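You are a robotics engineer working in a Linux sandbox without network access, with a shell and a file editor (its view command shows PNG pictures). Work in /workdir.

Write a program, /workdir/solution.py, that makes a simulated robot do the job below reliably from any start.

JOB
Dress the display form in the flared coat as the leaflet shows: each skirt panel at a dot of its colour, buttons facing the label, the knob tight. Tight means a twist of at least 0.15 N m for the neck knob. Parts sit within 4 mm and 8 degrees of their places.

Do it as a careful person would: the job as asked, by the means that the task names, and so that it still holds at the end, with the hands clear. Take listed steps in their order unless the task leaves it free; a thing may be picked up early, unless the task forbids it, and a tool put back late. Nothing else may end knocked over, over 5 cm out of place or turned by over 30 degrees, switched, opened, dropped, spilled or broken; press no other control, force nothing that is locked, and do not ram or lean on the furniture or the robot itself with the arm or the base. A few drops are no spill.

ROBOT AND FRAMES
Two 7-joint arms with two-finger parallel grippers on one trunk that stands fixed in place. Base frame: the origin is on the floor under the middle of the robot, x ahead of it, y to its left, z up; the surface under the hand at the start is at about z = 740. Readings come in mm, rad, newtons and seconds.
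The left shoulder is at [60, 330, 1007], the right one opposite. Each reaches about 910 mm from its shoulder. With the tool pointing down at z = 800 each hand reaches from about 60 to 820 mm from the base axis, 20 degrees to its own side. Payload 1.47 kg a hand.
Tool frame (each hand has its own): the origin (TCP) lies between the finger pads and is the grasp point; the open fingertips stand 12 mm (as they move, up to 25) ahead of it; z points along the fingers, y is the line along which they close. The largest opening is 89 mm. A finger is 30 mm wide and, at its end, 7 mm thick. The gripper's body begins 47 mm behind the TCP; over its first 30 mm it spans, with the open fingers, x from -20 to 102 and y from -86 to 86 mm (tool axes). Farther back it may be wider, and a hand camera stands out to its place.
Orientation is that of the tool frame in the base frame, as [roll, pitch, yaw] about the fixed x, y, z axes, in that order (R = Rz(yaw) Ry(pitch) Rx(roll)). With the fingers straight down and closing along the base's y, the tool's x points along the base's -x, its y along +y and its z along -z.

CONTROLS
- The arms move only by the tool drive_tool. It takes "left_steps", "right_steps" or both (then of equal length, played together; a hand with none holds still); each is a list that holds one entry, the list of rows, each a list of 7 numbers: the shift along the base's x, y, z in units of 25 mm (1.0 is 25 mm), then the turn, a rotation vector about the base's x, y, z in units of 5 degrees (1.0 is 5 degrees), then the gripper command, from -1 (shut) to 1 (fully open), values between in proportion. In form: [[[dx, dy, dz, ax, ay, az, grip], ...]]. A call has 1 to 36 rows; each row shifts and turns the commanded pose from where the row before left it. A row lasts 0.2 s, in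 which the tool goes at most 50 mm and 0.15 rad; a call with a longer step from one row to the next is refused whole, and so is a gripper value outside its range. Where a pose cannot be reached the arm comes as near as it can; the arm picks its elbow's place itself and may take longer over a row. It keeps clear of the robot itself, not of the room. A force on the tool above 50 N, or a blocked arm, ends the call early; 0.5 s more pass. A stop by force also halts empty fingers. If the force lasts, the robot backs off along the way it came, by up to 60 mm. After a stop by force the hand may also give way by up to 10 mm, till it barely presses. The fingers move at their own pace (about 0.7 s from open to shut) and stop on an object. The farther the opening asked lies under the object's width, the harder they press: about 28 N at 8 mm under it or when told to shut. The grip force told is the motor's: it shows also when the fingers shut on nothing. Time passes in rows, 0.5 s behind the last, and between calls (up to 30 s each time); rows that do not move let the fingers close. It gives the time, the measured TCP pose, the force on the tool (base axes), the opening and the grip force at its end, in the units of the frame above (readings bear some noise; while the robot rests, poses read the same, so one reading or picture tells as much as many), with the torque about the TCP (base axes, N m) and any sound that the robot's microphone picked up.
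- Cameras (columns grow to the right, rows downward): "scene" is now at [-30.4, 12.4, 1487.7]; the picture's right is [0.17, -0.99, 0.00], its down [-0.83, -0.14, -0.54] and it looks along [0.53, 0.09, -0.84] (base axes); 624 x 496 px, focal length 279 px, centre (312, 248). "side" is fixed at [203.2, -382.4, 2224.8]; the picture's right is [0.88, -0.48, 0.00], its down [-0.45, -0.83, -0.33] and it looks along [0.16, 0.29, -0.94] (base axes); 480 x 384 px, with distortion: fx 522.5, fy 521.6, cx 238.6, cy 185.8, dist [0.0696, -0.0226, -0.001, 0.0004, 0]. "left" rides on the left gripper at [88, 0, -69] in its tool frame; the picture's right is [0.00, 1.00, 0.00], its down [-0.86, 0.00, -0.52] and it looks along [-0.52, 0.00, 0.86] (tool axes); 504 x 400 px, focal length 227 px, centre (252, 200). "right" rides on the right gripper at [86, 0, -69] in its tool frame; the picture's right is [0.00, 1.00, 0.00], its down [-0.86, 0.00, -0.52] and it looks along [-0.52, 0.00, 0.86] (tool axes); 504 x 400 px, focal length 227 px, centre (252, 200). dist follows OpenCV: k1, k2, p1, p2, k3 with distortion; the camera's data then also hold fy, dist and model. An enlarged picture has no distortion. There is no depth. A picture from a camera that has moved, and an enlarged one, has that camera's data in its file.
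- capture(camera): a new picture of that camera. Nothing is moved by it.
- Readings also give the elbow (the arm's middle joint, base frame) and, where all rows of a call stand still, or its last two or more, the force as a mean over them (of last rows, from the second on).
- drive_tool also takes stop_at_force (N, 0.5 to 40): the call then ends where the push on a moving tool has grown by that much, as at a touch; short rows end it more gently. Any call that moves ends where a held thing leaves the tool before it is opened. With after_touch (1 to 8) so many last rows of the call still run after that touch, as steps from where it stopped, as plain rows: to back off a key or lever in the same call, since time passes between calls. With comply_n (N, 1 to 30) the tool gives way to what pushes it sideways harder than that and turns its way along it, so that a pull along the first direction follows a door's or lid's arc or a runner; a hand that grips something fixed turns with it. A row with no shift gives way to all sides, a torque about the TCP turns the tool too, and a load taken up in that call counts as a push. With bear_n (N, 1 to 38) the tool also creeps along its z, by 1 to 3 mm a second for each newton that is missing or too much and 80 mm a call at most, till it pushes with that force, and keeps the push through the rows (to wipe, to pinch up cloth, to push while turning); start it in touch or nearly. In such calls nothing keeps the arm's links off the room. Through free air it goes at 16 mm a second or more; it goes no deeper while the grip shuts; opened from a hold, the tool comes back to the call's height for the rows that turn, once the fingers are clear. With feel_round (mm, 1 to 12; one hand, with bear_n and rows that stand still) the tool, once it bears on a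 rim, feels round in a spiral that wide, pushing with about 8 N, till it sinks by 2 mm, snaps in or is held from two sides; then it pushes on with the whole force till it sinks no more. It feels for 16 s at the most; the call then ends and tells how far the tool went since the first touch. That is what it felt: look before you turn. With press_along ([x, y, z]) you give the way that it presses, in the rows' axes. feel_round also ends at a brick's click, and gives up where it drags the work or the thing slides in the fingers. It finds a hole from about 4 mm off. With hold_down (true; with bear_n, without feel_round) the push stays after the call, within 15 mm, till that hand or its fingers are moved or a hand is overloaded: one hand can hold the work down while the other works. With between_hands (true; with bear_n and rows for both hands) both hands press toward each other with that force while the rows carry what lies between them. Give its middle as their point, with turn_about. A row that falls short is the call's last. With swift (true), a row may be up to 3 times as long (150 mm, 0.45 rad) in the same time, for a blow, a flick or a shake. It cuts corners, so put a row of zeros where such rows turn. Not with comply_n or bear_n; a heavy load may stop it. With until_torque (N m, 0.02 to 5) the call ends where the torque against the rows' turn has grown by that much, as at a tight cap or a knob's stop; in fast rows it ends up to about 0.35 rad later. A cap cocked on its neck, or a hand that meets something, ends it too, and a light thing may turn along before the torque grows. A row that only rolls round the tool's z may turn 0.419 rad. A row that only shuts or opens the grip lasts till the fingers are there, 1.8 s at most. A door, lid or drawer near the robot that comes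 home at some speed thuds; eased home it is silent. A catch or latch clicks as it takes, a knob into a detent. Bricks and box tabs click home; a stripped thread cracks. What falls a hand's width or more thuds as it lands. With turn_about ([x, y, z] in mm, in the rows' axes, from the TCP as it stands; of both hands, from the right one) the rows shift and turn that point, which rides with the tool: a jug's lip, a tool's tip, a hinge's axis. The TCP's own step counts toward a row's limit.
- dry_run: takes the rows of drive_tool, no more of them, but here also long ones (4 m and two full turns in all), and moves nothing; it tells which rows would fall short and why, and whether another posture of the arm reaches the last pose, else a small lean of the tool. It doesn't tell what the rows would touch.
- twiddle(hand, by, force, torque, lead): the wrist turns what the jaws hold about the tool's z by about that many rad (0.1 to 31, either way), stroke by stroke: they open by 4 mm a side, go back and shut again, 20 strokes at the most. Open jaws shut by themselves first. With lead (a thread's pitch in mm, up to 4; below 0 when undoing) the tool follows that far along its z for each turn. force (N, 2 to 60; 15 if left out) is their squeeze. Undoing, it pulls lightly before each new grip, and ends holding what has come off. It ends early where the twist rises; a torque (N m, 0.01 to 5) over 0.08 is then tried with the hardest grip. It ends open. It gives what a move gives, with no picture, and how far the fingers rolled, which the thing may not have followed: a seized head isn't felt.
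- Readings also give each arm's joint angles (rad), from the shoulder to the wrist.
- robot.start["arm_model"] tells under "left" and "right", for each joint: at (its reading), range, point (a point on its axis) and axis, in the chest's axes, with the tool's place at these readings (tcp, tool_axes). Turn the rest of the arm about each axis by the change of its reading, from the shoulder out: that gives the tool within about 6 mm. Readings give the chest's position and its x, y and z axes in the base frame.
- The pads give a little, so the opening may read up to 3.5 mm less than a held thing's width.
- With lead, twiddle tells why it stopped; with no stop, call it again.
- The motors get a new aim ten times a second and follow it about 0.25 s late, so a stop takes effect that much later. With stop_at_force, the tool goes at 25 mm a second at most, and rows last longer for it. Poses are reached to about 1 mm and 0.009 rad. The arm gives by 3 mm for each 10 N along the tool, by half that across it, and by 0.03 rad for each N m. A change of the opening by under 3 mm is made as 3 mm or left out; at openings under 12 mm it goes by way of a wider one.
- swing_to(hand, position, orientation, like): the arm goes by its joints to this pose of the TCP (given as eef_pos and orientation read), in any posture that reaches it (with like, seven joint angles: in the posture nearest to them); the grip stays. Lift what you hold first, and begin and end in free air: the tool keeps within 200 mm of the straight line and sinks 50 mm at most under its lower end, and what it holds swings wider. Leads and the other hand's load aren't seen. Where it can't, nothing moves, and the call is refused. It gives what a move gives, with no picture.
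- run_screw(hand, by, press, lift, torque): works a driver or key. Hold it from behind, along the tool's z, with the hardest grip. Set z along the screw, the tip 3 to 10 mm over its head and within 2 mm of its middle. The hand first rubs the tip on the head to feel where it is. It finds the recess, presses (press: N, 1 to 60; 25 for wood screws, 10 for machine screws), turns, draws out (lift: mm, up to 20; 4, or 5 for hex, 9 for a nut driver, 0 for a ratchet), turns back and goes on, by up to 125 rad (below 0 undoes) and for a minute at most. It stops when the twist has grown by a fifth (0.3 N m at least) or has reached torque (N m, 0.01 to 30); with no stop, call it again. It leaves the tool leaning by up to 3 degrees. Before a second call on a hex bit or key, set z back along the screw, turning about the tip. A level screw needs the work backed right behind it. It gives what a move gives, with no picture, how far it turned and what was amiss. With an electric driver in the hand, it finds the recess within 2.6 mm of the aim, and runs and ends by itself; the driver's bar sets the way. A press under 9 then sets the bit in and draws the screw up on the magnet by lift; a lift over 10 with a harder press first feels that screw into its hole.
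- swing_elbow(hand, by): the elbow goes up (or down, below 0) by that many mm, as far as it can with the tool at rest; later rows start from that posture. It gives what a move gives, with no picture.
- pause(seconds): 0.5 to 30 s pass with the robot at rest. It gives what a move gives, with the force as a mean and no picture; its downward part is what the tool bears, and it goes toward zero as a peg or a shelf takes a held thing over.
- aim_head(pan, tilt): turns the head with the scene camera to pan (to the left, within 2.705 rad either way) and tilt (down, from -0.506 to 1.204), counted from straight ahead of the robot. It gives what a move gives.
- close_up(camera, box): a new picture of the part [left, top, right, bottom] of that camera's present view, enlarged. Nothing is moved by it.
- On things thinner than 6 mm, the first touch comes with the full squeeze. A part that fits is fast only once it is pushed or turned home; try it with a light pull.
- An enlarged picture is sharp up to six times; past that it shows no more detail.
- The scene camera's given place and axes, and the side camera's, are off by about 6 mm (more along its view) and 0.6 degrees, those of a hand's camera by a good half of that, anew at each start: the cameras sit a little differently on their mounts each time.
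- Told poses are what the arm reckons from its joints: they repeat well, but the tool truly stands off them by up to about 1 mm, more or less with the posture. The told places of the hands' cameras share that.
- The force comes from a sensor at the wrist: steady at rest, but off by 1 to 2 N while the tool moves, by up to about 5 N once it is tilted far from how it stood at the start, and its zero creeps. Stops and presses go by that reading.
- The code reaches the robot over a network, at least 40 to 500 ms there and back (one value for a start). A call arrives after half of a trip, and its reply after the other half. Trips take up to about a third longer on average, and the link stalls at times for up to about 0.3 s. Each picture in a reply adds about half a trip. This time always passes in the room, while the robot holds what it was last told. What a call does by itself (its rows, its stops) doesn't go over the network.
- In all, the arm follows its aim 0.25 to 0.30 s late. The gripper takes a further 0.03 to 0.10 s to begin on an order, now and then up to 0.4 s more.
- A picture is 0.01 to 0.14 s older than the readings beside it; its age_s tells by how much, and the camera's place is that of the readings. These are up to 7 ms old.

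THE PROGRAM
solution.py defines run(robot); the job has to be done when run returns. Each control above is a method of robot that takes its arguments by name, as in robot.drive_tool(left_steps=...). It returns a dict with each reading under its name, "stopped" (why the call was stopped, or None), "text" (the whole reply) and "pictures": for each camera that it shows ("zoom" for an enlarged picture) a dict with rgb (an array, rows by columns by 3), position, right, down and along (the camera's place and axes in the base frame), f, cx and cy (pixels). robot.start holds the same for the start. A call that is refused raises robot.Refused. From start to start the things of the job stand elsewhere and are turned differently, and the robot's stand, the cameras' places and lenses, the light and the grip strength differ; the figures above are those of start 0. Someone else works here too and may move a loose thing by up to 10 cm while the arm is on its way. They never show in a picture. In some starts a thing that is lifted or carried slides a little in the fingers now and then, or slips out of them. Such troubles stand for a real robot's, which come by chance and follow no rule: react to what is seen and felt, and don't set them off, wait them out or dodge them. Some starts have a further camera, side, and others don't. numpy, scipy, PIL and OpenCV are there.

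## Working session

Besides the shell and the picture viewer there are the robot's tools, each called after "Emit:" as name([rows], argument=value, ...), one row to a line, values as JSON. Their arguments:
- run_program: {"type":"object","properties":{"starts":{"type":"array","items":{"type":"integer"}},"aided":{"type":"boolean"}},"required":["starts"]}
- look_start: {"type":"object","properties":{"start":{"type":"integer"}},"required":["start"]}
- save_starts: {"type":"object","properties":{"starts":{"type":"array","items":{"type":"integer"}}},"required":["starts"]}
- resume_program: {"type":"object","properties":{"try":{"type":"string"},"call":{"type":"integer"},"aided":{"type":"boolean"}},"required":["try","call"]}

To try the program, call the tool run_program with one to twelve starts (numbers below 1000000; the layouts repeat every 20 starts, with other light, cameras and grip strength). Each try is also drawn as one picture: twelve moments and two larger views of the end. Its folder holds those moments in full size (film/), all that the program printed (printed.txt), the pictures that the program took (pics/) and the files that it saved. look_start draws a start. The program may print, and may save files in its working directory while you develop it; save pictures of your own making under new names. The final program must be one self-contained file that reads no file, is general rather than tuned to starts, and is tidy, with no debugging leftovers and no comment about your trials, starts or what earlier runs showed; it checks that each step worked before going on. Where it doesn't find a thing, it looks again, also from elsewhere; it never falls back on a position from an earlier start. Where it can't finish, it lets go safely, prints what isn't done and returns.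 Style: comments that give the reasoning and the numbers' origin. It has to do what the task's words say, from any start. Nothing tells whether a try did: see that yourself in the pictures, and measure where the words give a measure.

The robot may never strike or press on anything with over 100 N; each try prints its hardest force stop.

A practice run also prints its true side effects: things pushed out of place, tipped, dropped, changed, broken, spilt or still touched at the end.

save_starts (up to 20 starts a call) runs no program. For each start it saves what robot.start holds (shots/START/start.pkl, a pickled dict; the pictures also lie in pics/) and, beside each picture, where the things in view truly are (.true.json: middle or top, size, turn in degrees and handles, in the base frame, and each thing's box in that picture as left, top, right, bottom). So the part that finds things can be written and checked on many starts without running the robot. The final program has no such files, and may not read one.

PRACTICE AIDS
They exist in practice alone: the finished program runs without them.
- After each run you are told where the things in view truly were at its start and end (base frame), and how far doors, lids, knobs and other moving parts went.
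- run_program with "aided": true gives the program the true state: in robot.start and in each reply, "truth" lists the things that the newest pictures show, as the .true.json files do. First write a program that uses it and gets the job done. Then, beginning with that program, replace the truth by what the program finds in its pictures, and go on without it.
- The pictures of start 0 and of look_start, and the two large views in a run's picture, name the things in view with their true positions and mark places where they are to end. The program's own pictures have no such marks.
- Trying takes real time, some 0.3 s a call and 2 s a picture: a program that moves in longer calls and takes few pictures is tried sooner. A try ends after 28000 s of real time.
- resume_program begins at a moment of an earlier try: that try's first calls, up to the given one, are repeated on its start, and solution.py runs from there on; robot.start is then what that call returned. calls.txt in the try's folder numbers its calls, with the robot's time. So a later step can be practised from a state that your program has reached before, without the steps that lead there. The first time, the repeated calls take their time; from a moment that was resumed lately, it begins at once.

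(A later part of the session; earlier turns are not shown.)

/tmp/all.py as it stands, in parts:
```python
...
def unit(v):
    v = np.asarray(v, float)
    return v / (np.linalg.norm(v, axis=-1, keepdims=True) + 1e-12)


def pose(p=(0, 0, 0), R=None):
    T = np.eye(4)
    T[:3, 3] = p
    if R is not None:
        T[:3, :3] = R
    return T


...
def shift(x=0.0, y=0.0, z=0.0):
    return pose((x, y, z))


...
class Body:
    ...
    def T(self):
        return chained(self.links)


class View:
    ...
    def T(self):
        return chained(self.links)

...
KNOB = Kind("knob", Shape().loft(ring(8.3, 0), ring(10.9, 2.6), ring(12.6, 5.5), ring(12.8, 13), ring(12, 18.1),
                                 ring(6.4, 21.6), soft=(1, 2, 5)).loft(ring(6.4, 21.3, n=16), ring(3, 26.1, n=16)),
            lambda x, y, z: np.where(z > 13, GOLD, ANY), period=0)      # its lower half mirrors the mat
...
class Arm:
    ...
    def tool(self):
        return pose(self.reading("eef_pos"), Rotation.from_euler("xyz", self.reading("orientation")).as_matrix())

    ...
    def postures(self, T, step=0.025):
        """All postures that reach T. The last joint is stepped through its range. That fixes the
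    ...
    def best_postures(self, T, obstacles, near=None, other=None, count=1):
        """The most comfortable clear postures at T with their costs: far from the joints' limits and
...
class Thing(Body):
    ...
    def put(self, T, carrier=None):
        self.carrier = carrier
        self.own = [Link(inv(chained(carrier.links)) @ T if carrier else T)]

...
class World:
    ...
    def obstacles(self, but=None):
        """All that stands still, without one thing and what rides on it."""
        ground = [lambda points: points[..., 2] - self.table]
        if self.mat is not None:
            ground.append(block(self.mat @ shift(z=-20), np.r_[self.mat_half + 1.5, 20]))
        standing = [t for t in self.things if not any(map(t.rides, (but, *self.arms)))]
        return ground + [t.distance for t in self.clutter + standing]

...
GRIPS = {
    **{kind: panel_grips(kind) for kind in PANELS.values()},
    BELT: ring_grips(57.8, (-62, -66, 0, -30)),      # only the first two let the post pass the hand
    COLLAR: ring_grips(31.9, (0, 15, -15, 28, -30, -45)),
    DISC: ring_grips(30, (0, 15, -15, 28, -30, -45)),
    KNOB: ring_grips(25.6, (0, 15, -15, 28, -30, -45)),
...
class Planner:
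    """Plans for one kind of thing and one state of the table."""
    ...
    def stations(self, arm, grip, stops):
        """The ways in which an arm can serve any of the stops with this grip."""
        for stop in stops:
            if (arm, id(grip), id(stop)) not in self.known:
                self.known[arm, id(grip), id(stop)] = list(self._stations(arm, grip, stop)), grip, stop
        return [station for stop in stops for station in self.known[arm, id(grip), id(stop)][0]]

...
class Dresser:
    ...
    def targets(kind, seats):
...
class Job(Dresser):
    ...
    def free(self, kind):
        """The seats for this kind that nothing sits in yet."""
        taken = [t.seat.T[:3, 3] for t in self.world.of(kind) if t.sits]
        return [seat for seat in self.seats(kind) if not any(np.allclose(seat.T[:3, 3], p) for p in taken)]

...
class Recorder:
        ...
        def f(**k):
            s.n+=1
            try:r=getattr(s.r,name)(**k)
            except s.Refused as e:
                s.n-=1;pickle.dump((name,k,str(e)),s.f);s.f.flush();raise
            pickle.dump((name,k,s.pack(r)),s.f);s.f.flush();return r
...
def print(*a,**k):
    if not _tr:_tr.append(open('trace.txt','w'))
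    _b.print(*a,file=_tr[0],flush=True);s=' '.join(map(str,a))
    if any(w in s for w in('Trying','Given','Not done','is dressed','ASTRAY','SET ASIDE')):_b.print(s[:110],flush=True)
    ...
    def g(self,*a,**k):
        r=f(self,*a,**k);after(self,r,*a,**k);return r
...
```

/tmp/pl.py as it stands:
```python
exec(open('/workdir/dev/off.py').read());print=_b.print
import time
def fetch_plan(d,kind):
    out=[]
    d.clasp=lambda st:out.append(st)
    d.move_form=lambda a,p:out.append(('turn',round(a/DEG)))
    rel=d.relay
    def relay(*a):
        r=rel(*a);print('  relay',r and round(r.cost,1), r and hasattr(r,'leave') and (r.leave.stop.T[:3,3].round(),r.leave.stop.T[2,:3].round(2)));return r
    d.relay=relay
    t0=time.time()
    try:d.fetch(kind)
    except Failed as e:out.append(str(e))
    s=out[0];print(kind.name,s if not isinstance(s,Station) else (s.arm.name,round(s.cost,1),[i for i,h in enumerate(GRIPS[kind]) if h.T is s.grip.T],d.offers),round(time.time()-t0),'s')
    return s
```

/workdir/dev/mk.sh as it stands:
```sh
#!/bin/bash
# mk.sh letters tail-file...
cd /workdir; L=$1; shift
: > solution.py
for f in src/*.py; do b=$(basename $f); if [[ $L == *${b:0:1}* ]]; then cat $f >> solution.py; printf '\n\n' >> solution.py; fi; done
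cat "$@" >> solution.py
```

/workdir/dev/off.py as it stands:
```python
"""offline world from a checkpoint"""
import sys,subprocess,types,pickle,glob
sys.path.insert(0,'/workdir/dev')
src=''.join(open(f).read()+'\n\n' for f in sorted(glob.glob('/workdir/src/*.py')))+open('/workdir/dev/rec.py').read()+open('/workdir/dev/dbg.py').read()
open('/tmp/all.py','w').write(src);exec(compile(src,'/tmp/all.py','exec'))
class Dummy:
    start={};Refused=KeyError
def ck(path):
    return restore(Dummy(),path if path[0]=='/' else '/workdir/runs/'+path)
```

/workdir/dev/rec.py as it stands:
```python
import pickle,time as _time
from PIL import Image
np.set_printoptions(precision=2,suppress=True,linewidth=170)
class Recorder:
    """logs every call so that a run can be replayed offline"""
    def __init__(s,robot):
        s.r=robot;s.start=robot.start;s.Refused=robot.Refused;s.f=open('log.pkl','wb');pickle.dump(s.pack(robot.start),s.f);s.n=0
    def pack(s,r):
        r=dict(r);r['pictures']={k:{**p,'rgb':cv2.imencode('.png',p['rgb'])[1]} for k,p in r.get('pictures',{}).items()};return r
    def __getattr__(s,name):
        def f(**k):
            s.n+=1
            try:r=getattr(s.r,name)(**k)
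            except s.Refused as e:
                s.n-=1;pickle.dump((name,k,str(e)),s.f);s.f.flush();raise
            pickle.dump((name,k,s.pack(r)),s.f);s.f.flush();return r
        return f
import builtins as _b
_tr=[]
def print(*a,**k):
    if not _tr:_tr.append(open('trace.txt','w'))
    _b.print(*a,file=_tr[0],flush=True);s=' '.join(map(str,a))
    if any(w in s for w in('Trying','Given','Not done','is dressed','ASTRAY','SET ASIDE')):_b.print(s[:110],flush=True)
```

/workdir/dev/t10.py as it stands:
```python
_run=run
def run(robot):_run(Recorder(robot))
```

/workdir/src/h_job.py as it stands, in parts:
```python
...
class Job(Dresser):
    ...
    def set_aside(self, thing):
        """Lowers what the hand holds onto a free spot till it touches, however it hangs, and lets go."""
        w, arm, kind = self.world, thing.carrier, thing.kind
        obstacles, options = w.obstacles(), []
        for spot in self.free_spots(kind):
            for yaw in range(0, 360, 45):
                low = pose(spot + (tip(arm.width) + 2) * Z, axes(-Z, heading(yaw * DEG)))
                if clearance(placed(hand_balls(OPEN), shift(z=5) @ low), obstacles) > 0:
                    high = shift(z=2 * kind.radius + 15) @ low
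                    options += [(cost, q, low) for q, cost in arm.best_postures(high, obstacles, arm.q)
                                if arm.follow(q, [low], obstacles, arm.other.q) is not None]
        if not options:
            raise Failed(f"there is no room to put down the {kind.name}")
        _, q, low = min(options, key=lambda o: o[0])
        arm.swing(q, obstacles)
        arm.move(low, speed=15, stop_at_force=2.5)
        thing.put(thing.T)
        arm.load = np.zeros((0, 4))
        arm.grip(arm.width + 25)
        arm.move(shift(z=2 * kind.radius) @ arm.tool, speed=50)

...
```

```bash
cd /workdir; dev/mk.sh abcdefgh dev/rec.py dev/dbg.py dev/t10.py; python3 -c "import ast;ast.parse(open('solution.py').read())"; rm -rf /tmp/src_ctx7; cp -r src /tmp/src_ctx7
```

```text
(no output)
```

Emit:
run_program(starts=[63,109,115,117,106,101])

```text
start 63: the program ran to its end; ended at 1804 s after 918 calls; force stops 0; side effects: none; picture: runs/028_start63/film.png
truly, at the start (base frame, mm): skirt panel middle [458.0, 273.0, 755.0], turned 180.0 degrees; skirt panel middle [524.0, 273.0, 755.0], turned 180.0 degrees; skirt panel middle [590.0, 273.0, 755.0], turned 180.0 degrees; skirt panel middle [656.0, 273.0, 755.0], turned 180.0 degrees; skirt panel middle [722.0, 273.0, 755.0], turned 180.0 degrees; skirt panel middle [458.0, -153.0, 755.0], turned 0.0 degrees; skirt panel middle [524.0, -153.0, 755.0], turned 0.0 degrees; skirt panel middle [590.0, -153.0, 755.0], turned 0.0 degrees; skirt panel middle [656.0, -153.0, 755.0], turned 0.0 degrees; skirt panel middle [722.0, -153.0, 755.0], turned 0.0 degrees; coat sleeve middle [670.0, 457.0, 816.0], turned 90.0 degrees; coat sleeve middle [670.0, 393.0, 816.0], turned -90.0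 degrees; waist belt middle [721.0, -362.0, 755.0], turned -166.0 degrees; coat bodice middle [536.0, 574.0, 767.0], turned -40.0 degrees; stand collar middle [458.0, -331.0, 755.0], turned 104.0 degrees; neck disc middle [481.0, -386.0, 751.0], turned -91.0 degrees
truly, at the end (base frame, mm): skirt panel middle [655.0, 29.0, 830.0], turned 53.0 degrees; skirt panel middle [656.0, 90.0, 830.0], turned 125.0 degrees; skirt panel middle [597.0, 10.0, 830.0], turned -19.0 degrees; skirt panel middle [560.0, 61.0, 830.0], turned -91.0 degrees; skirt panel middle [598.0, 111.0, 830.0], turned -163.0 degrees; skirt panel middle [665.0, 60.0, 830.0], turned 89.0 degrees; skirt panel middle [630.0, 110.0, 830.0], turned 161.0 degrees; skirt panel middle [629.0, 10.0, 830.0], turned 17.0 degrees; skirt panel middle [571.0, 92.0, 830.0], turned -127.0 degrees; skirt panel middle [570.0, 29.0, 830.0], turned -55.0 degrees; coat sleeve middle [614.0, 109.0, 941.0], turned 89.0 degrees; coat sleeve middle [611.0, 10.0, 941.0], turned -91.0 degrees; waist belt middle [614.0, 60.0, 898.0], turned -102.0 degrees; coat bodice middle [612.0, 60.0, 954.0], turned -91.0 degrees; stand collar middle [612.0, 60.0, 993.0], turned 23.0 degrees; neck disc middle [613.0, 60.0, 1008.0], turned -98.0 degrees
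[544 1010s] ASTRAY form [613.  59. 885.] None
[548 1042s] ASTRAY form [612.  60. 885.] None
[785 1439s] ASTRAY collar [ 458. -332.  755.] None
The form is dressed and the knob is tight.

start 109: the program ran to its end; ended at 1404 s after 724 calls; force stops 0; side effects: none; picture: runs/028_start109/film.png
truly, at the start (base frame, mm): skirt panel middle [458.0, 273.0, 755.0], turned 180.0 degrees; skirt panel middle [524.0, 273.0, 755.0], turned 180.0 degrees; skirt panel middle [590.0, 273.0, 755.0], turned 180.0 degrees; skirt panel middle [656.0, 273.0, 755.0], turned 180.0 degrees; skirt panel middle [722.0, 273.0, 755.0], turned 180.0 degrees; skirt panel middle [458.0, -153.0, 755.0], turned 0.0 degrees; skirt panel middle [524.0, -153.0, 755.0], turned 0.0 degrees; skirt panel middle [590.0, -153.0, 755.0], turned 0.0 degrees; skirt panel middle [656.0, -153.0, 755.0], turned 0.0 degrees; skirt panel middle [722.0, -153.0, 755.0], turned 0.0 degrees; coat sleeve middle [670.0, 457.0, 816.0], turned 90.0 degrees; coat sleeve middle [670.0, 393.0, 816.0], turned -90.0 degrees; waist belt middle [756.0, -389.0, 752.0], turned -99.0 degrees; coat bodice middle [837.0, 369.0, 767.0], turned -99.0 degrees; stand collar middle [505.0, -385.0, 753.0], turned -98.0 degrees; neck disc middle [527.0, -305.0, 753.0], turned -50.0 degrees
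truly, at the end (base frame, mm): skirt panel middle [653.0, 29.0, 830.0], turned 54.0 degrees; skirt panel middle [558.0, 60.0, 830.0], turned -90.0 degrees; skirt panel middle [593.0, 11.0, 830.0], turned -18.0 degrees; skirt panel middle [653.0, 92.0, 830.0], turned 126.0 degrees; skirt panel middle [594.0, 111.0, 830.0], turned -162.0 degrees; skirt panel middle [627.0, 11.0, 830.0], turned 18.0 degrees; skirt panel middle [627.0, 111.0, 830.0], turned 162.0 degrees; skirt panel middle [567.0, 30.0, 830.0], turned -54.0 degrees; skirt panel middle [663.0, 61.0, 830.0], turned 90.0 degrees; skirt panel middle [568.0, 91.0, 830.0], turned -126.0 degrees; coat sleeve middle [610.0, 110.0, 941.0], turned 89.0 degrees; coat sleeve middle [610.0, 11.0, 941.0], turned -91.0 degrees; waist belt middle [610.0, 61.0, 898.0], turned -38.0 degrees; coat bodice middle [610.0, 61.0, 954.0], turned -91.0 degrees; stand collar middle [610.0, 61.0, 993.0], turned -81.0 degrees; neck disc middle [610.0, 61.0, 1008.0], turned -20.0 degrees
[469 852s] ASTRAY bodice [843. 372. 763.] None
[481 873s] ASTRAY bodice [837. 370. 766.] None
[513 936s] ASTRAY bodice [ 477. -115.  776.] None
The form is dressed and the knob is tight.

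start 115: the program ran to its end; ended at 1467 s after 728 calls; force stops 0; side effects: none; picture: runs/028_start115/film.png
truly, at the start (base frame, mm): skirt panel middle [408.0, 273.0, 755.0], turned 180.0 degrees; skirt panel middle [474.0, 273.0, 755.0], turned 180.0 degrees; skirt panel middle [540.0, 273.0, 755.0], turned 180.0 degrees; skirt panel middle [606.0, 273.0, 755.0], turned 180.0 degrees; skirt panel middle [672.0, 273.0, 755.0], turned 180.0 degrees; skirt panel middle [408.0, -153.0, 755.0], turned 0.0 degrees; skirt panel middle [474.0, -153.0, 755.0], turned 0.0 degrees; skirt panel middle [540.0, -153.0, 755.0], turned 0.0 degrees; skirt panel middle [606.0, -153.0, 755.0], turned 0.0 degrees; skirt panel middle [672.0, -153.0, 755.0], turned 0.0 degrees; coat sleeve middle [620.0, 457.0, 816.0], turned 90.0 degrees; coat sleeve middle [620.0, 393.0, 816.0], turned -90.0 degrees; waist belt middle [417.0, -348.0, 755.0], turned 16.0 degrees; coat bodice middle [792.0, 435.0, 767.0], turned 96.0 degrees; stand collar middle [675.0, -352.0, 755.0], turned 2.0 degrees; neck disc middle [617.0, -371.0, 753.0], turned 135.0 degrees
truly, at the end (base frame, mm): skirt panel middle [543.0, 109.0, 830.0], turned -162.0 degrees; skirt panel middle [602.0, 91.0, 830.0], turned 126.0 degrees; skirt panel middle [543.0, 9.0, 830.0], turned -18.0 degrees; skirt panel middle [602.0, 28.0, 830.0], turned 54.0 degrees; skirt panel middle [507.0, 59.0, 830.0], turned -90.0 degrees; skirt panel middle [517.0, 29.0, 830.0], turned -54.0 degrees; skirt panel middle [576.0, 9.0, 830.0], turned 18.0 degrees; skirt panel middle [612.0, 59.0, 830.0], turned 90.0 degrees; skirt panel middle [577.0, 109.0, 830.0], turned 162.0 degrees; skirt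 panel middle [517.0, 90.0, 830.0], turned -126.0 degrees; coat sleeve middle [561.0, 109.0, 941.0], turned 89.0 degrees; coat sleeve middle [558.0, 10.0, 941.0], turned -91.0 degrees; waist belt middle [560.0, 59.0, 898.0], turned 19.0 degrees; coat bodice middle [559.0, 59.0, 954.0], turned -91.0 degrees; stand collar middle [560.0, 60.0, 993.0], turned 54.0 degrees; neck disc middle [560.0, 59.0, 1008.0], turned -166.0 degrees
The form is dressed and the knob is tight.

start 117: the program ran to its end; ended at 1801 s after 777 calls; force stops 0; side effects: none; picture: runs/028_start117/film.png
truly, at the start (base frame, mm): skirt panel middle [508.0, 223.0, 755.0], turned 180.0 degrees; skirt panel middle [574.0, 223.0, 755.0], turned 180.0 degrees; skirt panel middle [640.0, 223.0, 755.0], turned 180.0 degrees; skirt panel middle [706.0, 223.0, 755.0], turned 180.0 degrees; skirt panel middle [772.0, 223.0, 755.0], turned 180.0 degrees; skirt panel middle [508.0, -203.0, 755.0], turned 0.0 degrees; skirt panel middle [574.0, -203.0, 755.0], turned 0.0 degrees; skirt panel middle [640.0, -203.0, 755.0], turned 0.0 degrees; skirt panel middle [706.0, -203.0, 755.0], turned 0.0 degrees; skirt panel middle [772.0, -203.0, 755.0], turned 0.0 degrees; coat sleeve middle [720.0, 407.0, 816.0], turned 90.0 degrees; coat sleeve middle [720.0, 343.0, 816.0], turned -90.0 degrees; waist belt middle [694.0, -400.0, 755.0], turned 23.0 degrees; coat bodice middle [651.0, 409.0, 799.0], turned 101.0 degrees; stand collar middle [477.0, -86.0, 755.0], turned -57.0 degrees; neck disc middle [616.0, -406.0, 753.0], turned 81.0 degrees
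truly, at the end (base frame, mm): skirt panel middle [663.0, -6.0, 830.0], turned 54.0 degrees; skirt panel middle [604.0, -25.0, 830.0], turned -18.0 degrees; skirt panel middle [662.0, 56.0, 830.0], turned 126.0 degrees; skirt panel middle [568.0, 24.0, 830.0], turned -90.0 degrees; skirt panel middle [604.0, 74.0, 830.0], turned -162.0 degrees; skirt panel middle [578.0, 55.0, 830.0], turned -126.0 degrees; skirt panel middle [636.0, 74.0, 830.0], turned 162.0 degrees; skirt panel middle [578.0, -6.0, 830.0], turned -54.0 degrees; skirt panel middle [672.0, 25.0, 830.0], turned 90.0 degrees; skirt panel middle [636.0, -26.0, 830.0], turned 18.0 degrees; coat sleeve middle [621.0, 74.0, 941.0], turned 90.0 degrees; coat sleeve middle [620.0, -25.0, 941.0], turned -90.0 degrees; waist belt middle [621.0, 24.0, 898.0], turned 56.0 degrees; coat bodice middle [620.0, 25.0, 954.0], turned -90.0 degrees; stand collar middle [620.0, 25.0, 993.0], turned -68.0 degrees; neck disc middle [620.0, 25.0, 1008.0], turned 147.0 degrees
[471 969s] ASTRAY bodice [936. 437. 765.] None
Given up: it does not come right.
[773 1795s] SET ASIDE knob
Not done: 1 x knob.

start 106: the program ran to its end; ended at 1273 s after 658 calls; force stops 0; side effects: none; picture: runs/028_start106/film.png
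truly, at the start (base frame, mm): skirt panel middle [458.0, 273.0, 755.0], turned 180.0 degrees; skirt panel middle [524.0, 273.0, 755.0], turned 180.0 degrees; skirt panel middle [590.0, 273.0, 755.0], turned 180.0 degrees; skirt panel middle [656.0, 273.0, 755.0], turned 180.0 degrees; skirt panel middle [722.0, 273.0, 755.0], turned 180.0 degrees; skirt panel middle [458.0, -153.0, 755.0], turned 0.0 degrees; skirt panel middle [524.0, -153.0, 755.0], turned 0.0 degrees; skirt panel middle [590.0, -153.0, 755.0], turned 0.0 degrees; skirt panel middle [656.0, -153.0, 755.0], turned 0.0 degrees; skirt panel middle [722.0, -153.0, 755.0], turned 0.0 degrees; coat sleeve middle [670.0, 457.0, 816.0], turned 90.0 degrees; coat sleeve middle [670.0, 393.0, 816.0], turned -90.0 degrees; waist belt middle [450.0, -318.0, 755.0], turned -7.0 degrees; coat bodice middle [511.0, 583.0, 767.0], turned -158.0 degrees; stand collar middle [567.0, -330.0, 755.0], turned -147.0 degrees; neck disc middle [645.0, -300.0, 753.0], turned -90.0 degrees
truly, at the end (base frame, mm): skirt panel middle [652.0, 29.0, 830.0], turned 54.0 degrees; skirt panel middle [651.0, 90.0, 830.0], turned 126.0 degrees; skirt panel middle [594.0, 9.0, 830.0], turned -18.0 degrees; skirt panel middle [557.0, 59.0, 830.0], turned -90.0 degrees; skirt panel middle [593.0, 110.0, 830.0], turned -162.0 degrees; skirt panel middle [626.0, 9.0, 830.0], turned 18.0 degrees; skirt panel middle [626.0, 109.0, 830.0], turned 162.0 degrees; skirt panel middle [567.0, 28.0, 830.0], turned -54.0 degrees; skirt panel middle [662.0, 59.0, 830.0], turned 90.0 degrees; skirt panel middle [566.0, 91.0, 830.0], turned -126.0 degrees; coat sleeve middle [609.0, 109.0, 941.0], turned 90.0 degrees; coat sleeve middle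 [608.0, 11.0, 941.0], turned -90.0 degrees; waist belt middle [610.0, 60.0, 898.0], turned -12.0 degrees; coat bodice middle [609.0, 60.0, 954.0], turned -90.0 degrees; stand collar middle [609.0, 60.0, 993.0], turned -90.0 degrees; neck disc middle [609.0, 60.0, 1008.0], turned -66.0 degrees
The form is dressed and the knob is tight.

start 101: the program ran to its end; ended at 1286 s after 686 calls; force stops 0; side effects: none; picture: runs/028_start101/film.png
truly, at the start (base frame, mm): skirt panel middle [508.0, 373.0, 755.0], turned 180.0 degrees; skirt panel middle [574.0, 373.0, 755.0], turned 180.0 degrees; skirt panel middle [640.0, 373.0, 755.0], turned 180.0 degrees; skirt panel middle [706.0, 373.0, 755.0], turned 180.0 degrees; skirt panel middle [772.0, 373.0, 755.0], turned 180.0 degrees; skirt panel middle [508.0, -53.0, 755.0], turned 0.0 degrees; skirt panel middle [574.0, -53.0, 755.0], turned 0.0 degrees; skirt panel middle [640.0, -53.0, 755.0], turned 0.0 degrees; skirt panel middle [706.0, -53.0, 755.0], turned 0.0 degrees; skirt panel middle [772.0, -53.0, 755.0], turned 0.0 degrees; coat sleeve middle [720.0, 557.0, 816.0], turned 90.0 degrees; coat sleeve middle [720.0, 493.0, 816.0], turned -90.0 degrees; waist belt middle [483.0, -233.0, 755.0], turned -106.0 degrees; coat bodice middle [814.0, 567.0, 799.0], turned -150.0 degrees; stand collar middle [663.0, -267.0, 755.0], turned -10.0 degrees; neck disc middle [644.0, -207.0, 753.0], turned -115.0 degrees
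truly, at the end (base frame, mm): skirt panel middle [643.0, 109.0, 830.0], turned -18.0 degrees; skirt panel middle [703.0, 190.0, 830.0], turned 126.0 degrees; skirt panel middle [608.0, 159.0, 830.0], turned -90.0 degrees; skirt panel middle [703.0, 128.0, 830.0], turned 54.0 degrees; skirt panel middle [644.0, 209.0, 830.0], turned -162.0 degrees; skirt panel middle [676.0, 108.0, 830.0], turned 18.0 degrees; skirt panel middle [677.0, 209.0, 830.0], turned 162.0 degrees; skirt panel middle [618.0, 189.0, 830.0], turned -126.0 degrees; skirt panel middle [618.0, 129.0, 830.0], turned -54.0 degrees; skirt panel middle [713.0, 160.0, 830.0], turned 90.0 degrees; coat sleeve middle [660.0, 209.0, 941.0], turned 90.0 degrees; coat sleeve middle [660.0, 110.0, 941.0], turned -90.0 degrees; waist belt middle [661.0, 159.0, 898.0], turned -135.0 degrees; coat bodice middle [660.0, 159.0, 954.0], turned -90.0 degrees; stand collar middle [661.0, 160.0, 993.0], turned 25.0 degrees; neck disc middle [660.0, 160.0, 1008.0], turned 2.0 degrees
[452 797s] ASTRAY bodice [815. 568. 803.] None
[558 953s] ASTRAY collar [ 660. -268.  761.] None
The form is dressed and the knob is tight.
```

```bash
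cd /workdir; grep -n "survey" runs/028_start117/trace.txt | cut -c1-420; awk '/take belt/{f=1} f' runs/028_start117/trace.txt | grep -v "review\|checkpoint" | cut -c1-170 | tail -n +8 | head -150
```

```text
2:survey [('form', 660.0, 10.0, 884.0), ('sleev', 719.0, 375.0, 808.0), ('belt', 693.0, -401.0, 755.0), ('colla', 477.0, -87.0, 755.0), ('neck ', 615.0, -407.0, 753.0), ('knob', 778.0, -349.0, 762.0), ('bodic', 936.0, 437.0, 765.0), ('sleev', 719.0, 343.0, 815.0), ('sleev', 719.0, 407.0, 815.0)] 205
[462 948s] refit belt 0.97 2 moved [ 0.   0.   0.1 -0.   0.2 -0. ]
[462 948s]   sight [  0.2   0.5 131.8  -0.2   0.2   0.1] F [-0.7  0.5  0.4] w 57.6
[467 965s] refit belt 0.93 2 moved [-0.1  0.  -0.   0.1  0.6 -0.1]
[467 965s]   sight [-0.5 -1.  -0.   0.   0.3 -0.1] F [-1.   0.5  2.2] w 57.6
[471 969s] refit belt 0.95 2 moved [-0.3 -0.2  0.4 -0.3 -0.6  0.1]
[471 969s] INSPECT belt True [-0.4 -0.9  0.3 -0.3 -0.2 -0.1] form [620.2  23.9 765.7] -179.8
Looking again: the bodice has gone astray.
[471 969s] ASTRAY bodice [936. 437. 765.] None
[480] second look bodice 0.56 [947. 447. 770.] [-0.99 -0.05  0.14] -> None [np.float64(0.42)] 58
[482] second look bodice 0.54 [918. 467. 766.] [-0.96 -0.28 -0.03] -> None [np.float64(0.45)] 58
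[486] second look bodice 0.82 [651. 409. 799.] [-0.01  0.    1.  ] -> (array([651., 409., 800.]), array([ 0., -0.,  1.])) [np.float64(0.94)] 10
[486 1013s] FOUND bodice [651. 409. 800.] up [ 0. -0.  1.]
[491 1022s] refit bodice 0.97 2 moved [-0.3  0.4 -0.2  0.1  0.2  0. ]
[494 1030s] take bodice left True cost 0.0 grip [1] w 22.1 F [-0.5  0.6 -0.7]
[497 1033s] refit bodice 0.96 2 moved [ 0.4  0.1 -0.4  0.1 -0.2  0.2]
   carried: strays(direct) 31 dq 4.6
[501 1040s] refit bodice 0.97 2 moved [ 0.3 -0.  -0.   0.  -0.1  0.1]
[501 1040s]   sight [  0.2   0.8 142.2  -0.2  -0.1   0. ] F [-0.3  0.  -1.2] w 22.1
[504 1043s] refit bodice 0.97 2 moved [ 0.2  0.1  0.1  0.  -0.  -0.1]
[504 1043s]   sight [  0.2   0.  119.9  -0.2  -0.1   0.1] F [-0.5  0.1 -1. ] w 22.1
[509 1058s] refit bodice 0.94 2 moved [ 0.3  0.1  0.1  0.  -0.2 -0. ]
[509 1058s]   sight [ 0.5 -0.4  1.3 -0.1 -0.2  0.1] F [-0.4  0.  -1.1] w 22.1
[513 1063s] refit bodice 0.99 2 moved [-0.2 -0.3 -1.7  0.2  0.1 -0.3]
[513 1063s] INSPECT bodice True [ 0.1 -0.2 -0.4  0.  -0.   0.2] form [620.   24.4 765.4] 180.0
[517 1075s] refit sleeve 0.92 1 moved [ 0.2  0.4  1.4  0.4  1.6 -0.4]
[520 1081s] take sleeve left True cost 0.0 grip [13] w 20.8 F [ 0.3 -1.4 -0.6]
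[522 1084s] refit sleeve 0.87 1 moved [-0.8  1.  -0.3 -0.6 -0.5 -0.3]
   carried: strays(direct) 30 dq 3.8
[526 1091s] refit sleeve 0.89 1 moved [ 0.2 -0.1  0.4  0.1  0.2 -0.1]
[526 1091s]   sight [24.9  0.4 44.2 -0.2  0.2 -0.4] F [-0.3  0.6 -0.8] w 20.8
[528 1094s] refit sleeve 0.91 1 moved [ 0.  -0.   0.  -0.1  0.   0.1]
[528 1094s]   sight [-0.4  0.6 24.9 -0.1  0.2  0.3] F [-0.7  0.  -1. ] w 20.8
[530 1100s] refit sleeve 0.9 1 moved [-0.   0.1 -0.   0.1 -0.1 -0.1]
[530 1100s]   sight [ 0.1  0.1  0.7  0.2 -0.2 -0. ] F [-0.5  0.   1.1] w 20.8
[533 1104s] refit sleeve 0.98 1 moved [ 0.8 -0.1  0.9  0.5  2.3  0.2]
[533 1104s] INSPECT sleeve True [ 0.  -0.1  0.8  0.6  1.9 -0.1] form [620.3  24.7 765.7] -179.7
[539 1116s] refit sleeve 0.79 2 moved [-0.1 -0.4  0.2  0.3  1.5 -0.4]
[542 1124s] take sleeve left True cost 0.0 grip [3] w 20.8 F [-0.4  0.2 -0.6]
[545 1127s] refit sleeve 0.84 2 moved [ 0.  -0.1  0.2  0.2 -0.3  0.7]
   carried: strays(direct) 0 dq 2.3
[549 1132s] refit sleeve 0.85 2 moved [-0.3  0.  -0.5 -0.1 -1.4  0. ]
[549 1132s]   sight [24.5 -0.1 42.8 -0.1 -1.7 -0.1] F [-0.4  0.7 -0.7] w 20.8
[552 1136s] refit sleeve 0.83 2 moved [-0.1  0.   0.2  0.2  0.2  0.2]
[552 1136s]   sight [ 1.   1.1 24.2 -0.2  0.1  0.2] F [-0.3  0.3 -0.7] w 20.8
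[555 1139s] refit sleeve 0.84 2 moved [-0.1  0.   0.4  0.2  0.1 -0.1]
[555 1139s]   sight [ 0.   0.1 24.1 -0.2  0.   0. ] F [-0.4  0.1 -0.7] w 20.8
[558 1145s] refit sleeve 0.83 2 moved [-0.1  0.   0.4  0.3  0.2 -0.1]
[558 1145s]   sight [ 0.2 -0.2  0.5 -0.2  0.1  0.4] F [-0.3  0.  -0.3] w 20.8
[562 1150s] refit sleeve 0.88 2 moved [-0.1 -0.2 -0.   0.2  1.9 -0.5]
[562 1150s] INSPECT sleeve True [ 0.3 -0.2  0.1  0.1  2.  -0.2] form [620.2  24.4 765.4] -180.0
[578 1186s] refit collar 0.84 2 moved [ 1.1 -0.7  0.9  0.3 -0.  -3.2]
[581 1193s] take collar left True cost 0.0 grip [0] w 31.7 F [-0.2  0.2 -0.5]
[583 1196s] refit collar 0.72 1 moved [ 0.2 -0.2 -0.1 -0.7 -0.3  2.4]
   carried: strays(direct) 1 dq 2.9
[587 1202s] refit collar 0.73 2 moved [-0.1  0.1 -0.2 -0.   0.3  1.3]
[587 1202s]   sight [-1.4 -0.3 57.8 -0.3  0.6  1.6] F [ 0.   0.5 -0.6] w 31.7
[590 1206s] refit collar 0.74 2 moved [ 0.2  0.   0.1  0.  -0.3  0.6]
[590 1206s]   sight [ 0.9  0.5 22.  -0.1 -0.4  1. ] F [-0.2  0.3 -0.8] w 31.7
[593 1210s] refit collar 0.78 2 moved [ 0.  -0.   0.   0.1  0.   0.5]
[593 1210s]   sight [-0.1  0.1 22.  -0.1  0.   0.3] F [-0.2  0.2 -0.7] w 31.7
[595 1217s] refit collar 0.84 1 moved [ 0.4 -0.   0.3 -0.1 -0.4 -0.1]
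[595 1217s]   sight [ 0.5 -0.4  1.4 -0.2 -0.2 -0.3] F [-0.3  0.2 -0.6] w 31.7
[599 1221s] refit collar 0.87 2 moved [-0.5  0.1 -0.8 -0.4  0.6  0.3]
[599 1221s] INSPECT collar True [ 0.4 -0.3  0.3 -0.3  0.5  0. ] form [620.   25.2 765.6] -180.0
[606 1236s] refit neck disc 0.8 2 moved [ 1.3 -1.7  0.6  0.2 -0.2  3.7]
[609 1244s] take neck disc right True cost 0.0 grip [2] w 29.6 F [0.3 0.3 0.1]
[611 1247s] refit neck disc 0.87 1 moved [-1.3  0.1  0.9  1.8  0.1 -0.8]
   carried: strays(direct) 49 dq 2.8
[615 1252s] refit neck disc 0.89 2 moved [-0.5  0.  -0.3  0.  -0.1 -0.7]
[615 1252s]   sight [-1.1 -0.5 44.9 -0.1 -0.3 -0.8] F [-0.5  0.9  0.2] w 29.6
[617 1256s] refit neck disc 0.9 1 moved [ 0.2  0.   0.1  0.   0.  -0.7]
[617 1256s]   sight [-0.2  0.6 20.2 -0.1 -0.1 -0.6] F [0.1 0.9 0. ] w 29.6
[619 1261s] refit neck disc 0.94 1 moved [ 0.5  0.   0.2  0.  -0.2 -0.2]
[619 1261s]   sight [ 0.4 -0.7  2.3  0.  -0.2 -0.5] F [0.  0.7 0. ] w 29.6
[623 1265s] refit neck disc 0.7 2 moved [ 0.6  0.4 -1.6 -0.7  1.7  0.1]
[623 1265s] INSPECT neck disc True [ 0.2 -0.5  0.1 -0.1 -0.1  0. ] form [620.   24.2 765.5] -179.9
[628 1292s] refit knob 0.95 2 moved [-0.4  1.6 -0.5  0.5 -0.2 -5.9]
[631 1298s] take knob right True cost 0.1 grip [2] w 25.6 F [-0.1  1.   0.2]
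[634 1301s] refit knob 0.91 2 moved [-0.3 -0.   0.2 -0.  -0.5 -0.2]
   carried: strays(direct) 1 dq 2.2
[638 1325s] refit knob 0.93 1 moved [-0.3 -0.  -0.1  0.1  0.1  0.2]
[640]    stopped: row 6 (right hand): the force on the tool changed by as much as  [-0.1  0.7  0.3]
[642 1334s] LAID knob [487. 113. 762.] None
[652 1371s] refit knob 0.85 2 moved [-1.  -0.2 -0.4  0.2 -0.5  0.4]
[655 1378s] take knob left True cost 0.0 grip [0] w 25.6 F [-0.5  0.4 -0.4]
[657 1381s] refit knob 0.91 1 moved [-0.2 -0.1 -0.3  0.1 -0.1 -0.2]
   carried: strays(direct) 0 dq 0.2
[659 1393s] refit knob 0.93 1 moved [ 0.  0. -0. -0. -0.  0.]
[661]    stopped: row 6 (left hand): the force on the tool changed by as much as w [-0.5  0.2 -0.8]
[663 1401s] LAID knob [488. 113. 761.] None
[667 1425s] refit knob 0.87 2 moved [ 0.4  0.   0.   0.1 -0.6  0.3]
[670 1432s] take knob left True cost 0.5 grip [0] w 25.9 F [-1.3  0.5  2. ]
[672 1435s] refit knob 0.86 1 moved [-0.4 -0.1 -0.5  0.   0.3 -0. ]
   carried: strays(direct) 1 dq 0.9
[675 1448s] refit knob 0.82 2 moved [-0.1  0.  -0.   0.1 -0.   0.1]
[677]    stopped: row 6 (left hand): the force on the tool changed by as much as w [-0.3  0.  -0.4]
[679 1457s] LAID knob [487. 112. 762.] None
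[683 1480s] refit knob 0.9 2 moved [-0.   0.2 -0.6  0.2  0.  -0.9]
[686 1487s] take knob left True cost 0.4 grip [0] w 25.9 F [-0.6  0.8  0. ]
[689 1490s] refit knob 0.68 2 moved [  1.   -0.1 -14.   -0.6  -0.6  -0.1]
   carried: strays(direct) 1 dq 0.7
[692 1504s] refit knob 0.78 2 moved [-0.6 -0.  -0.6 -0.1  0.3 -0.2]
[694]    stopped: row 6 (left hand): the force on the tool changed by as much as w [-0.3  0.1 -0.5]
[696 1514s] LAID knob [487. 112. 762.] None
[700 1537s] refit knob 0.85 2 moved [ 0.8  0.4 -0.3  0.1 -0.4  8.1]
[703 1545s] take knob left True cost 0.1 grip [0] w 25.6 F [-0.3  0.1 -0.8]
[706 1548s] refit knob 0.87 2 moved [-0.3 -0.1 -0.2 -0.2  0.2  0.1]
   carried: strays(direct) 0 dq 0.4
[709 1561s] refit knob 0.83 2 moved [-0.   0.  -0.  -0.1  0.  -0.1]
[711]    stopped: row 6 (left hand): the force on the tool changed by as much as w [-0.2  0.2 -0.6]
[713 1570s] LAID knob [487. 113. 762.] None
[717 1594s] refit knob 0.88 2 moved [-0.1  0.1 -0.   0.2 -0.4 -0.9]
[720 1601s] take knob left True cost 0.4 grip [0] w 25.6 F [-0.1  0.1 -0.2]
[723 1604s] refit knob 0.89 2 moved [-0.2 -0.1  0.   0.   0.  -0.1]
   carried: strays(direct) 0 dq 0.1
[726 1617s] refit knob 0.91 2 moved [-0.   0.  -0.   0.   0.1  0. ]
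[728]    stopped: row 6 (left hand): the force on the tool changed by as much as w [-0.2  0.1 -0.4]
[730 1626s] LAID knob [487. 112. 761.] None
[733 1654s] refit knob 0.87 2 moved [ 0.4  0.1  0.2  0.2 -0.5  0. ]
[736 1661s] take knob left True cost 0.5 grip [0] w 25.9 F [-0.1  0.2 -0.5]
[738 1664s] refit knob 0.88 1 moved [-0.7 -0.1 -0.  -0.3 -0.1 -0.2]
   carried: strays(direct) 0 dq 0.7
[741 1680s] refit knob 0.9 2 moved [-0.1  0.  -0.   0.1  0.  -0.1]
[743]    stopped: row 6 (left hand): the force on the tool changed by as much as w [-0.4  0.2 -0.7]
[745 1688s] LAID knob [487. 112. 762.] None
[748 1714s] refit knob 0.85 2 moved [-0.2  0.4 -0.   0.   0.   1.2]
[751 1721s] take knob left True cost 0.3 grip [0] w 25.9 F [-0.1  0.3 -0.3]
[754 1724s] refit knob 0.89 2 moved [ 0.6 -0.1 -0.4 -0.2 -0.1  0. ]
   carried: strays(direct) 0 dq 0.2
[757 1739s] refit knob 0.89 2 moved [-0.   0.   0.   0.   0.1 -0. ]
[761 1747s] LAID knob [487. 112. 762.] None
[765 1776s] refit knob 0.89 2 moved [ 1.2  0.  -0.  -0.  -0.6 -0.8]
[768 1783s] take knob left True cost 0.3 grip [0] w 25.9 F [-0.4 -0.1 -0.6]
Given up: it does not come right.
   carried: strays(direct) 0 dq 0.1
[773 1795s] SET ASIDE knob
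Not done: 1 x knob.
```

```bash
cd /workdir; head -2 runs/028_start117/trace.txt | cut -c1-300; grep FORM runs/028_start117/trace.txt; ls runs/028_start117/ck06* runs/028_start117/*second*; cat > /tmp/a.py <<'E'
exec(open('/tmp/pl.py').read())
d=ck('028_start117/ck0663.pkl');w=d.world;f=w.form;T0=f.T;print(T0[:3,3],w.arms[0].shoulder)
a=w.arms[0];u=unit((T0[:3,3]-a.shoulder)*[1,1,0])
for s in (-6,-4,-2,0,2,4,6,8,10,14):
    f.put(pose(s*u)@T0);pl=Planner(w,KNOB);tg=d.targets(KNOB,d.free(KNOB));g=GRIPS[KNOB][0]
    S=pl.stations(a,g,tg);tool=tg[0].T@g.T
    print(s,round(np.linalg.norm((f.T[:3,3]-a.shoulder)[:2]),1),len(S),S and round(min(x.cost for x in S),1),'postures',[sum(len(a.postures(shift(z=h)@t.T@g.T)) for t in tg) for h in (0,12,35,45)],'best',sum(len(a.best_postures(t.T@g.T,w.obstacles(),other=Arm.REST)) for t in tg),S and min(S,key=lambda x:x.cost).q_out)
print(a.limits,tool[:3,3])
E
python3 /tmp/a.py
```

```text
[33] second look bodice 0.69 [935. 437. 766.] [-1.   -0.04 -0.01] -> (array([936., 437., 765.]), array([-1.  , -0.03, -0.02])) [] 0
survey [('form', 660.0, 10.0, 884.0), ('sleev', 719.0, 375.0, 808.0), ('belt', 693.0, -401.0, 755.0), ('colla', 477.0, -87.0, 755.0), ('neck ', 615.0, -407.0, 753.0), ('knob', 778.0, -349.0, 762.0), ('bodic', 936.0, 437.0, 765.0), ('sleev', 719.0, 343.0, 815.0), ('sleev', 719.0, 407.0, 815.0)] 205
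[52 142s] FORM turned 0 [616.1  25.  764.9] 179.9
[157 346s] FORM turned 144 [614.7  24.8 764.9] -36.0
[254 540s] FORM turned -144 [616.8  24.4 764.9] 179.8
[384 773s] FORM turned -72 [616.   25.4 764.9] 108.1
[442 904s] FORM turned 72 [618.7  24.2 764.9] -179.8
runs/028_start117/ck0623.pkl
runs/028_start117/ck0642.pkl
runs/028_start117/ck0663.pkl
runs/028_start117/ck0679.pkl
runs/028_start117/ck0696.pkl
runs/028_start117/o0033_second.jpg
runs/028_start117/o0486_second.jpg
[620.01  24.19 765.47] [  60.1  330.  1006.9]
-6 632.0 36 0.1 postures [1283, 1214, 1059, 945] best 12 [ 0.08  0.99  1.46  0.68 -1.1   1.95  0.29]
-4 634.0 36 0.1 postures [1268, 1208, 1032, 838] best 12 [ 0.11  1.03  1.57  0.64 -1.23  2.    0.29]
-2 636.0 32 0.1 postures [1243, 1178, 977, 605] best 12 [ 0.13  0.99  1.42  0.6  -1.11  1.96  0.26]
0 638.0 0 [] postures [1212, 1159, 921, 0] best 12 []
2 640.0 0 [] postures [1212, 1124, 832, 0] best 12 []
4 642.0 0 [] postures [1172, 1093, 538, 0] best 12 []
6 644.0 0 [] postures [1156, 1055, 0, 0] best 12 []
8 646.0 0 [] postures [1112, 1030, 0, 0] best 12 []
10 648.0 0 [] postures [1092, 983, 0, 0] best 12 []
14 652.0 0 [] postures [1023, 833, 0, 0] best 12 []
[[-3.05 -2.02 -3.05 -0.05 -3.05 -1.66 -3.05]
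 [ 3.05  2.06  3.05  2.9   3.05  3.11  3.05]] [ 632.26   17.35 1039.54]
```

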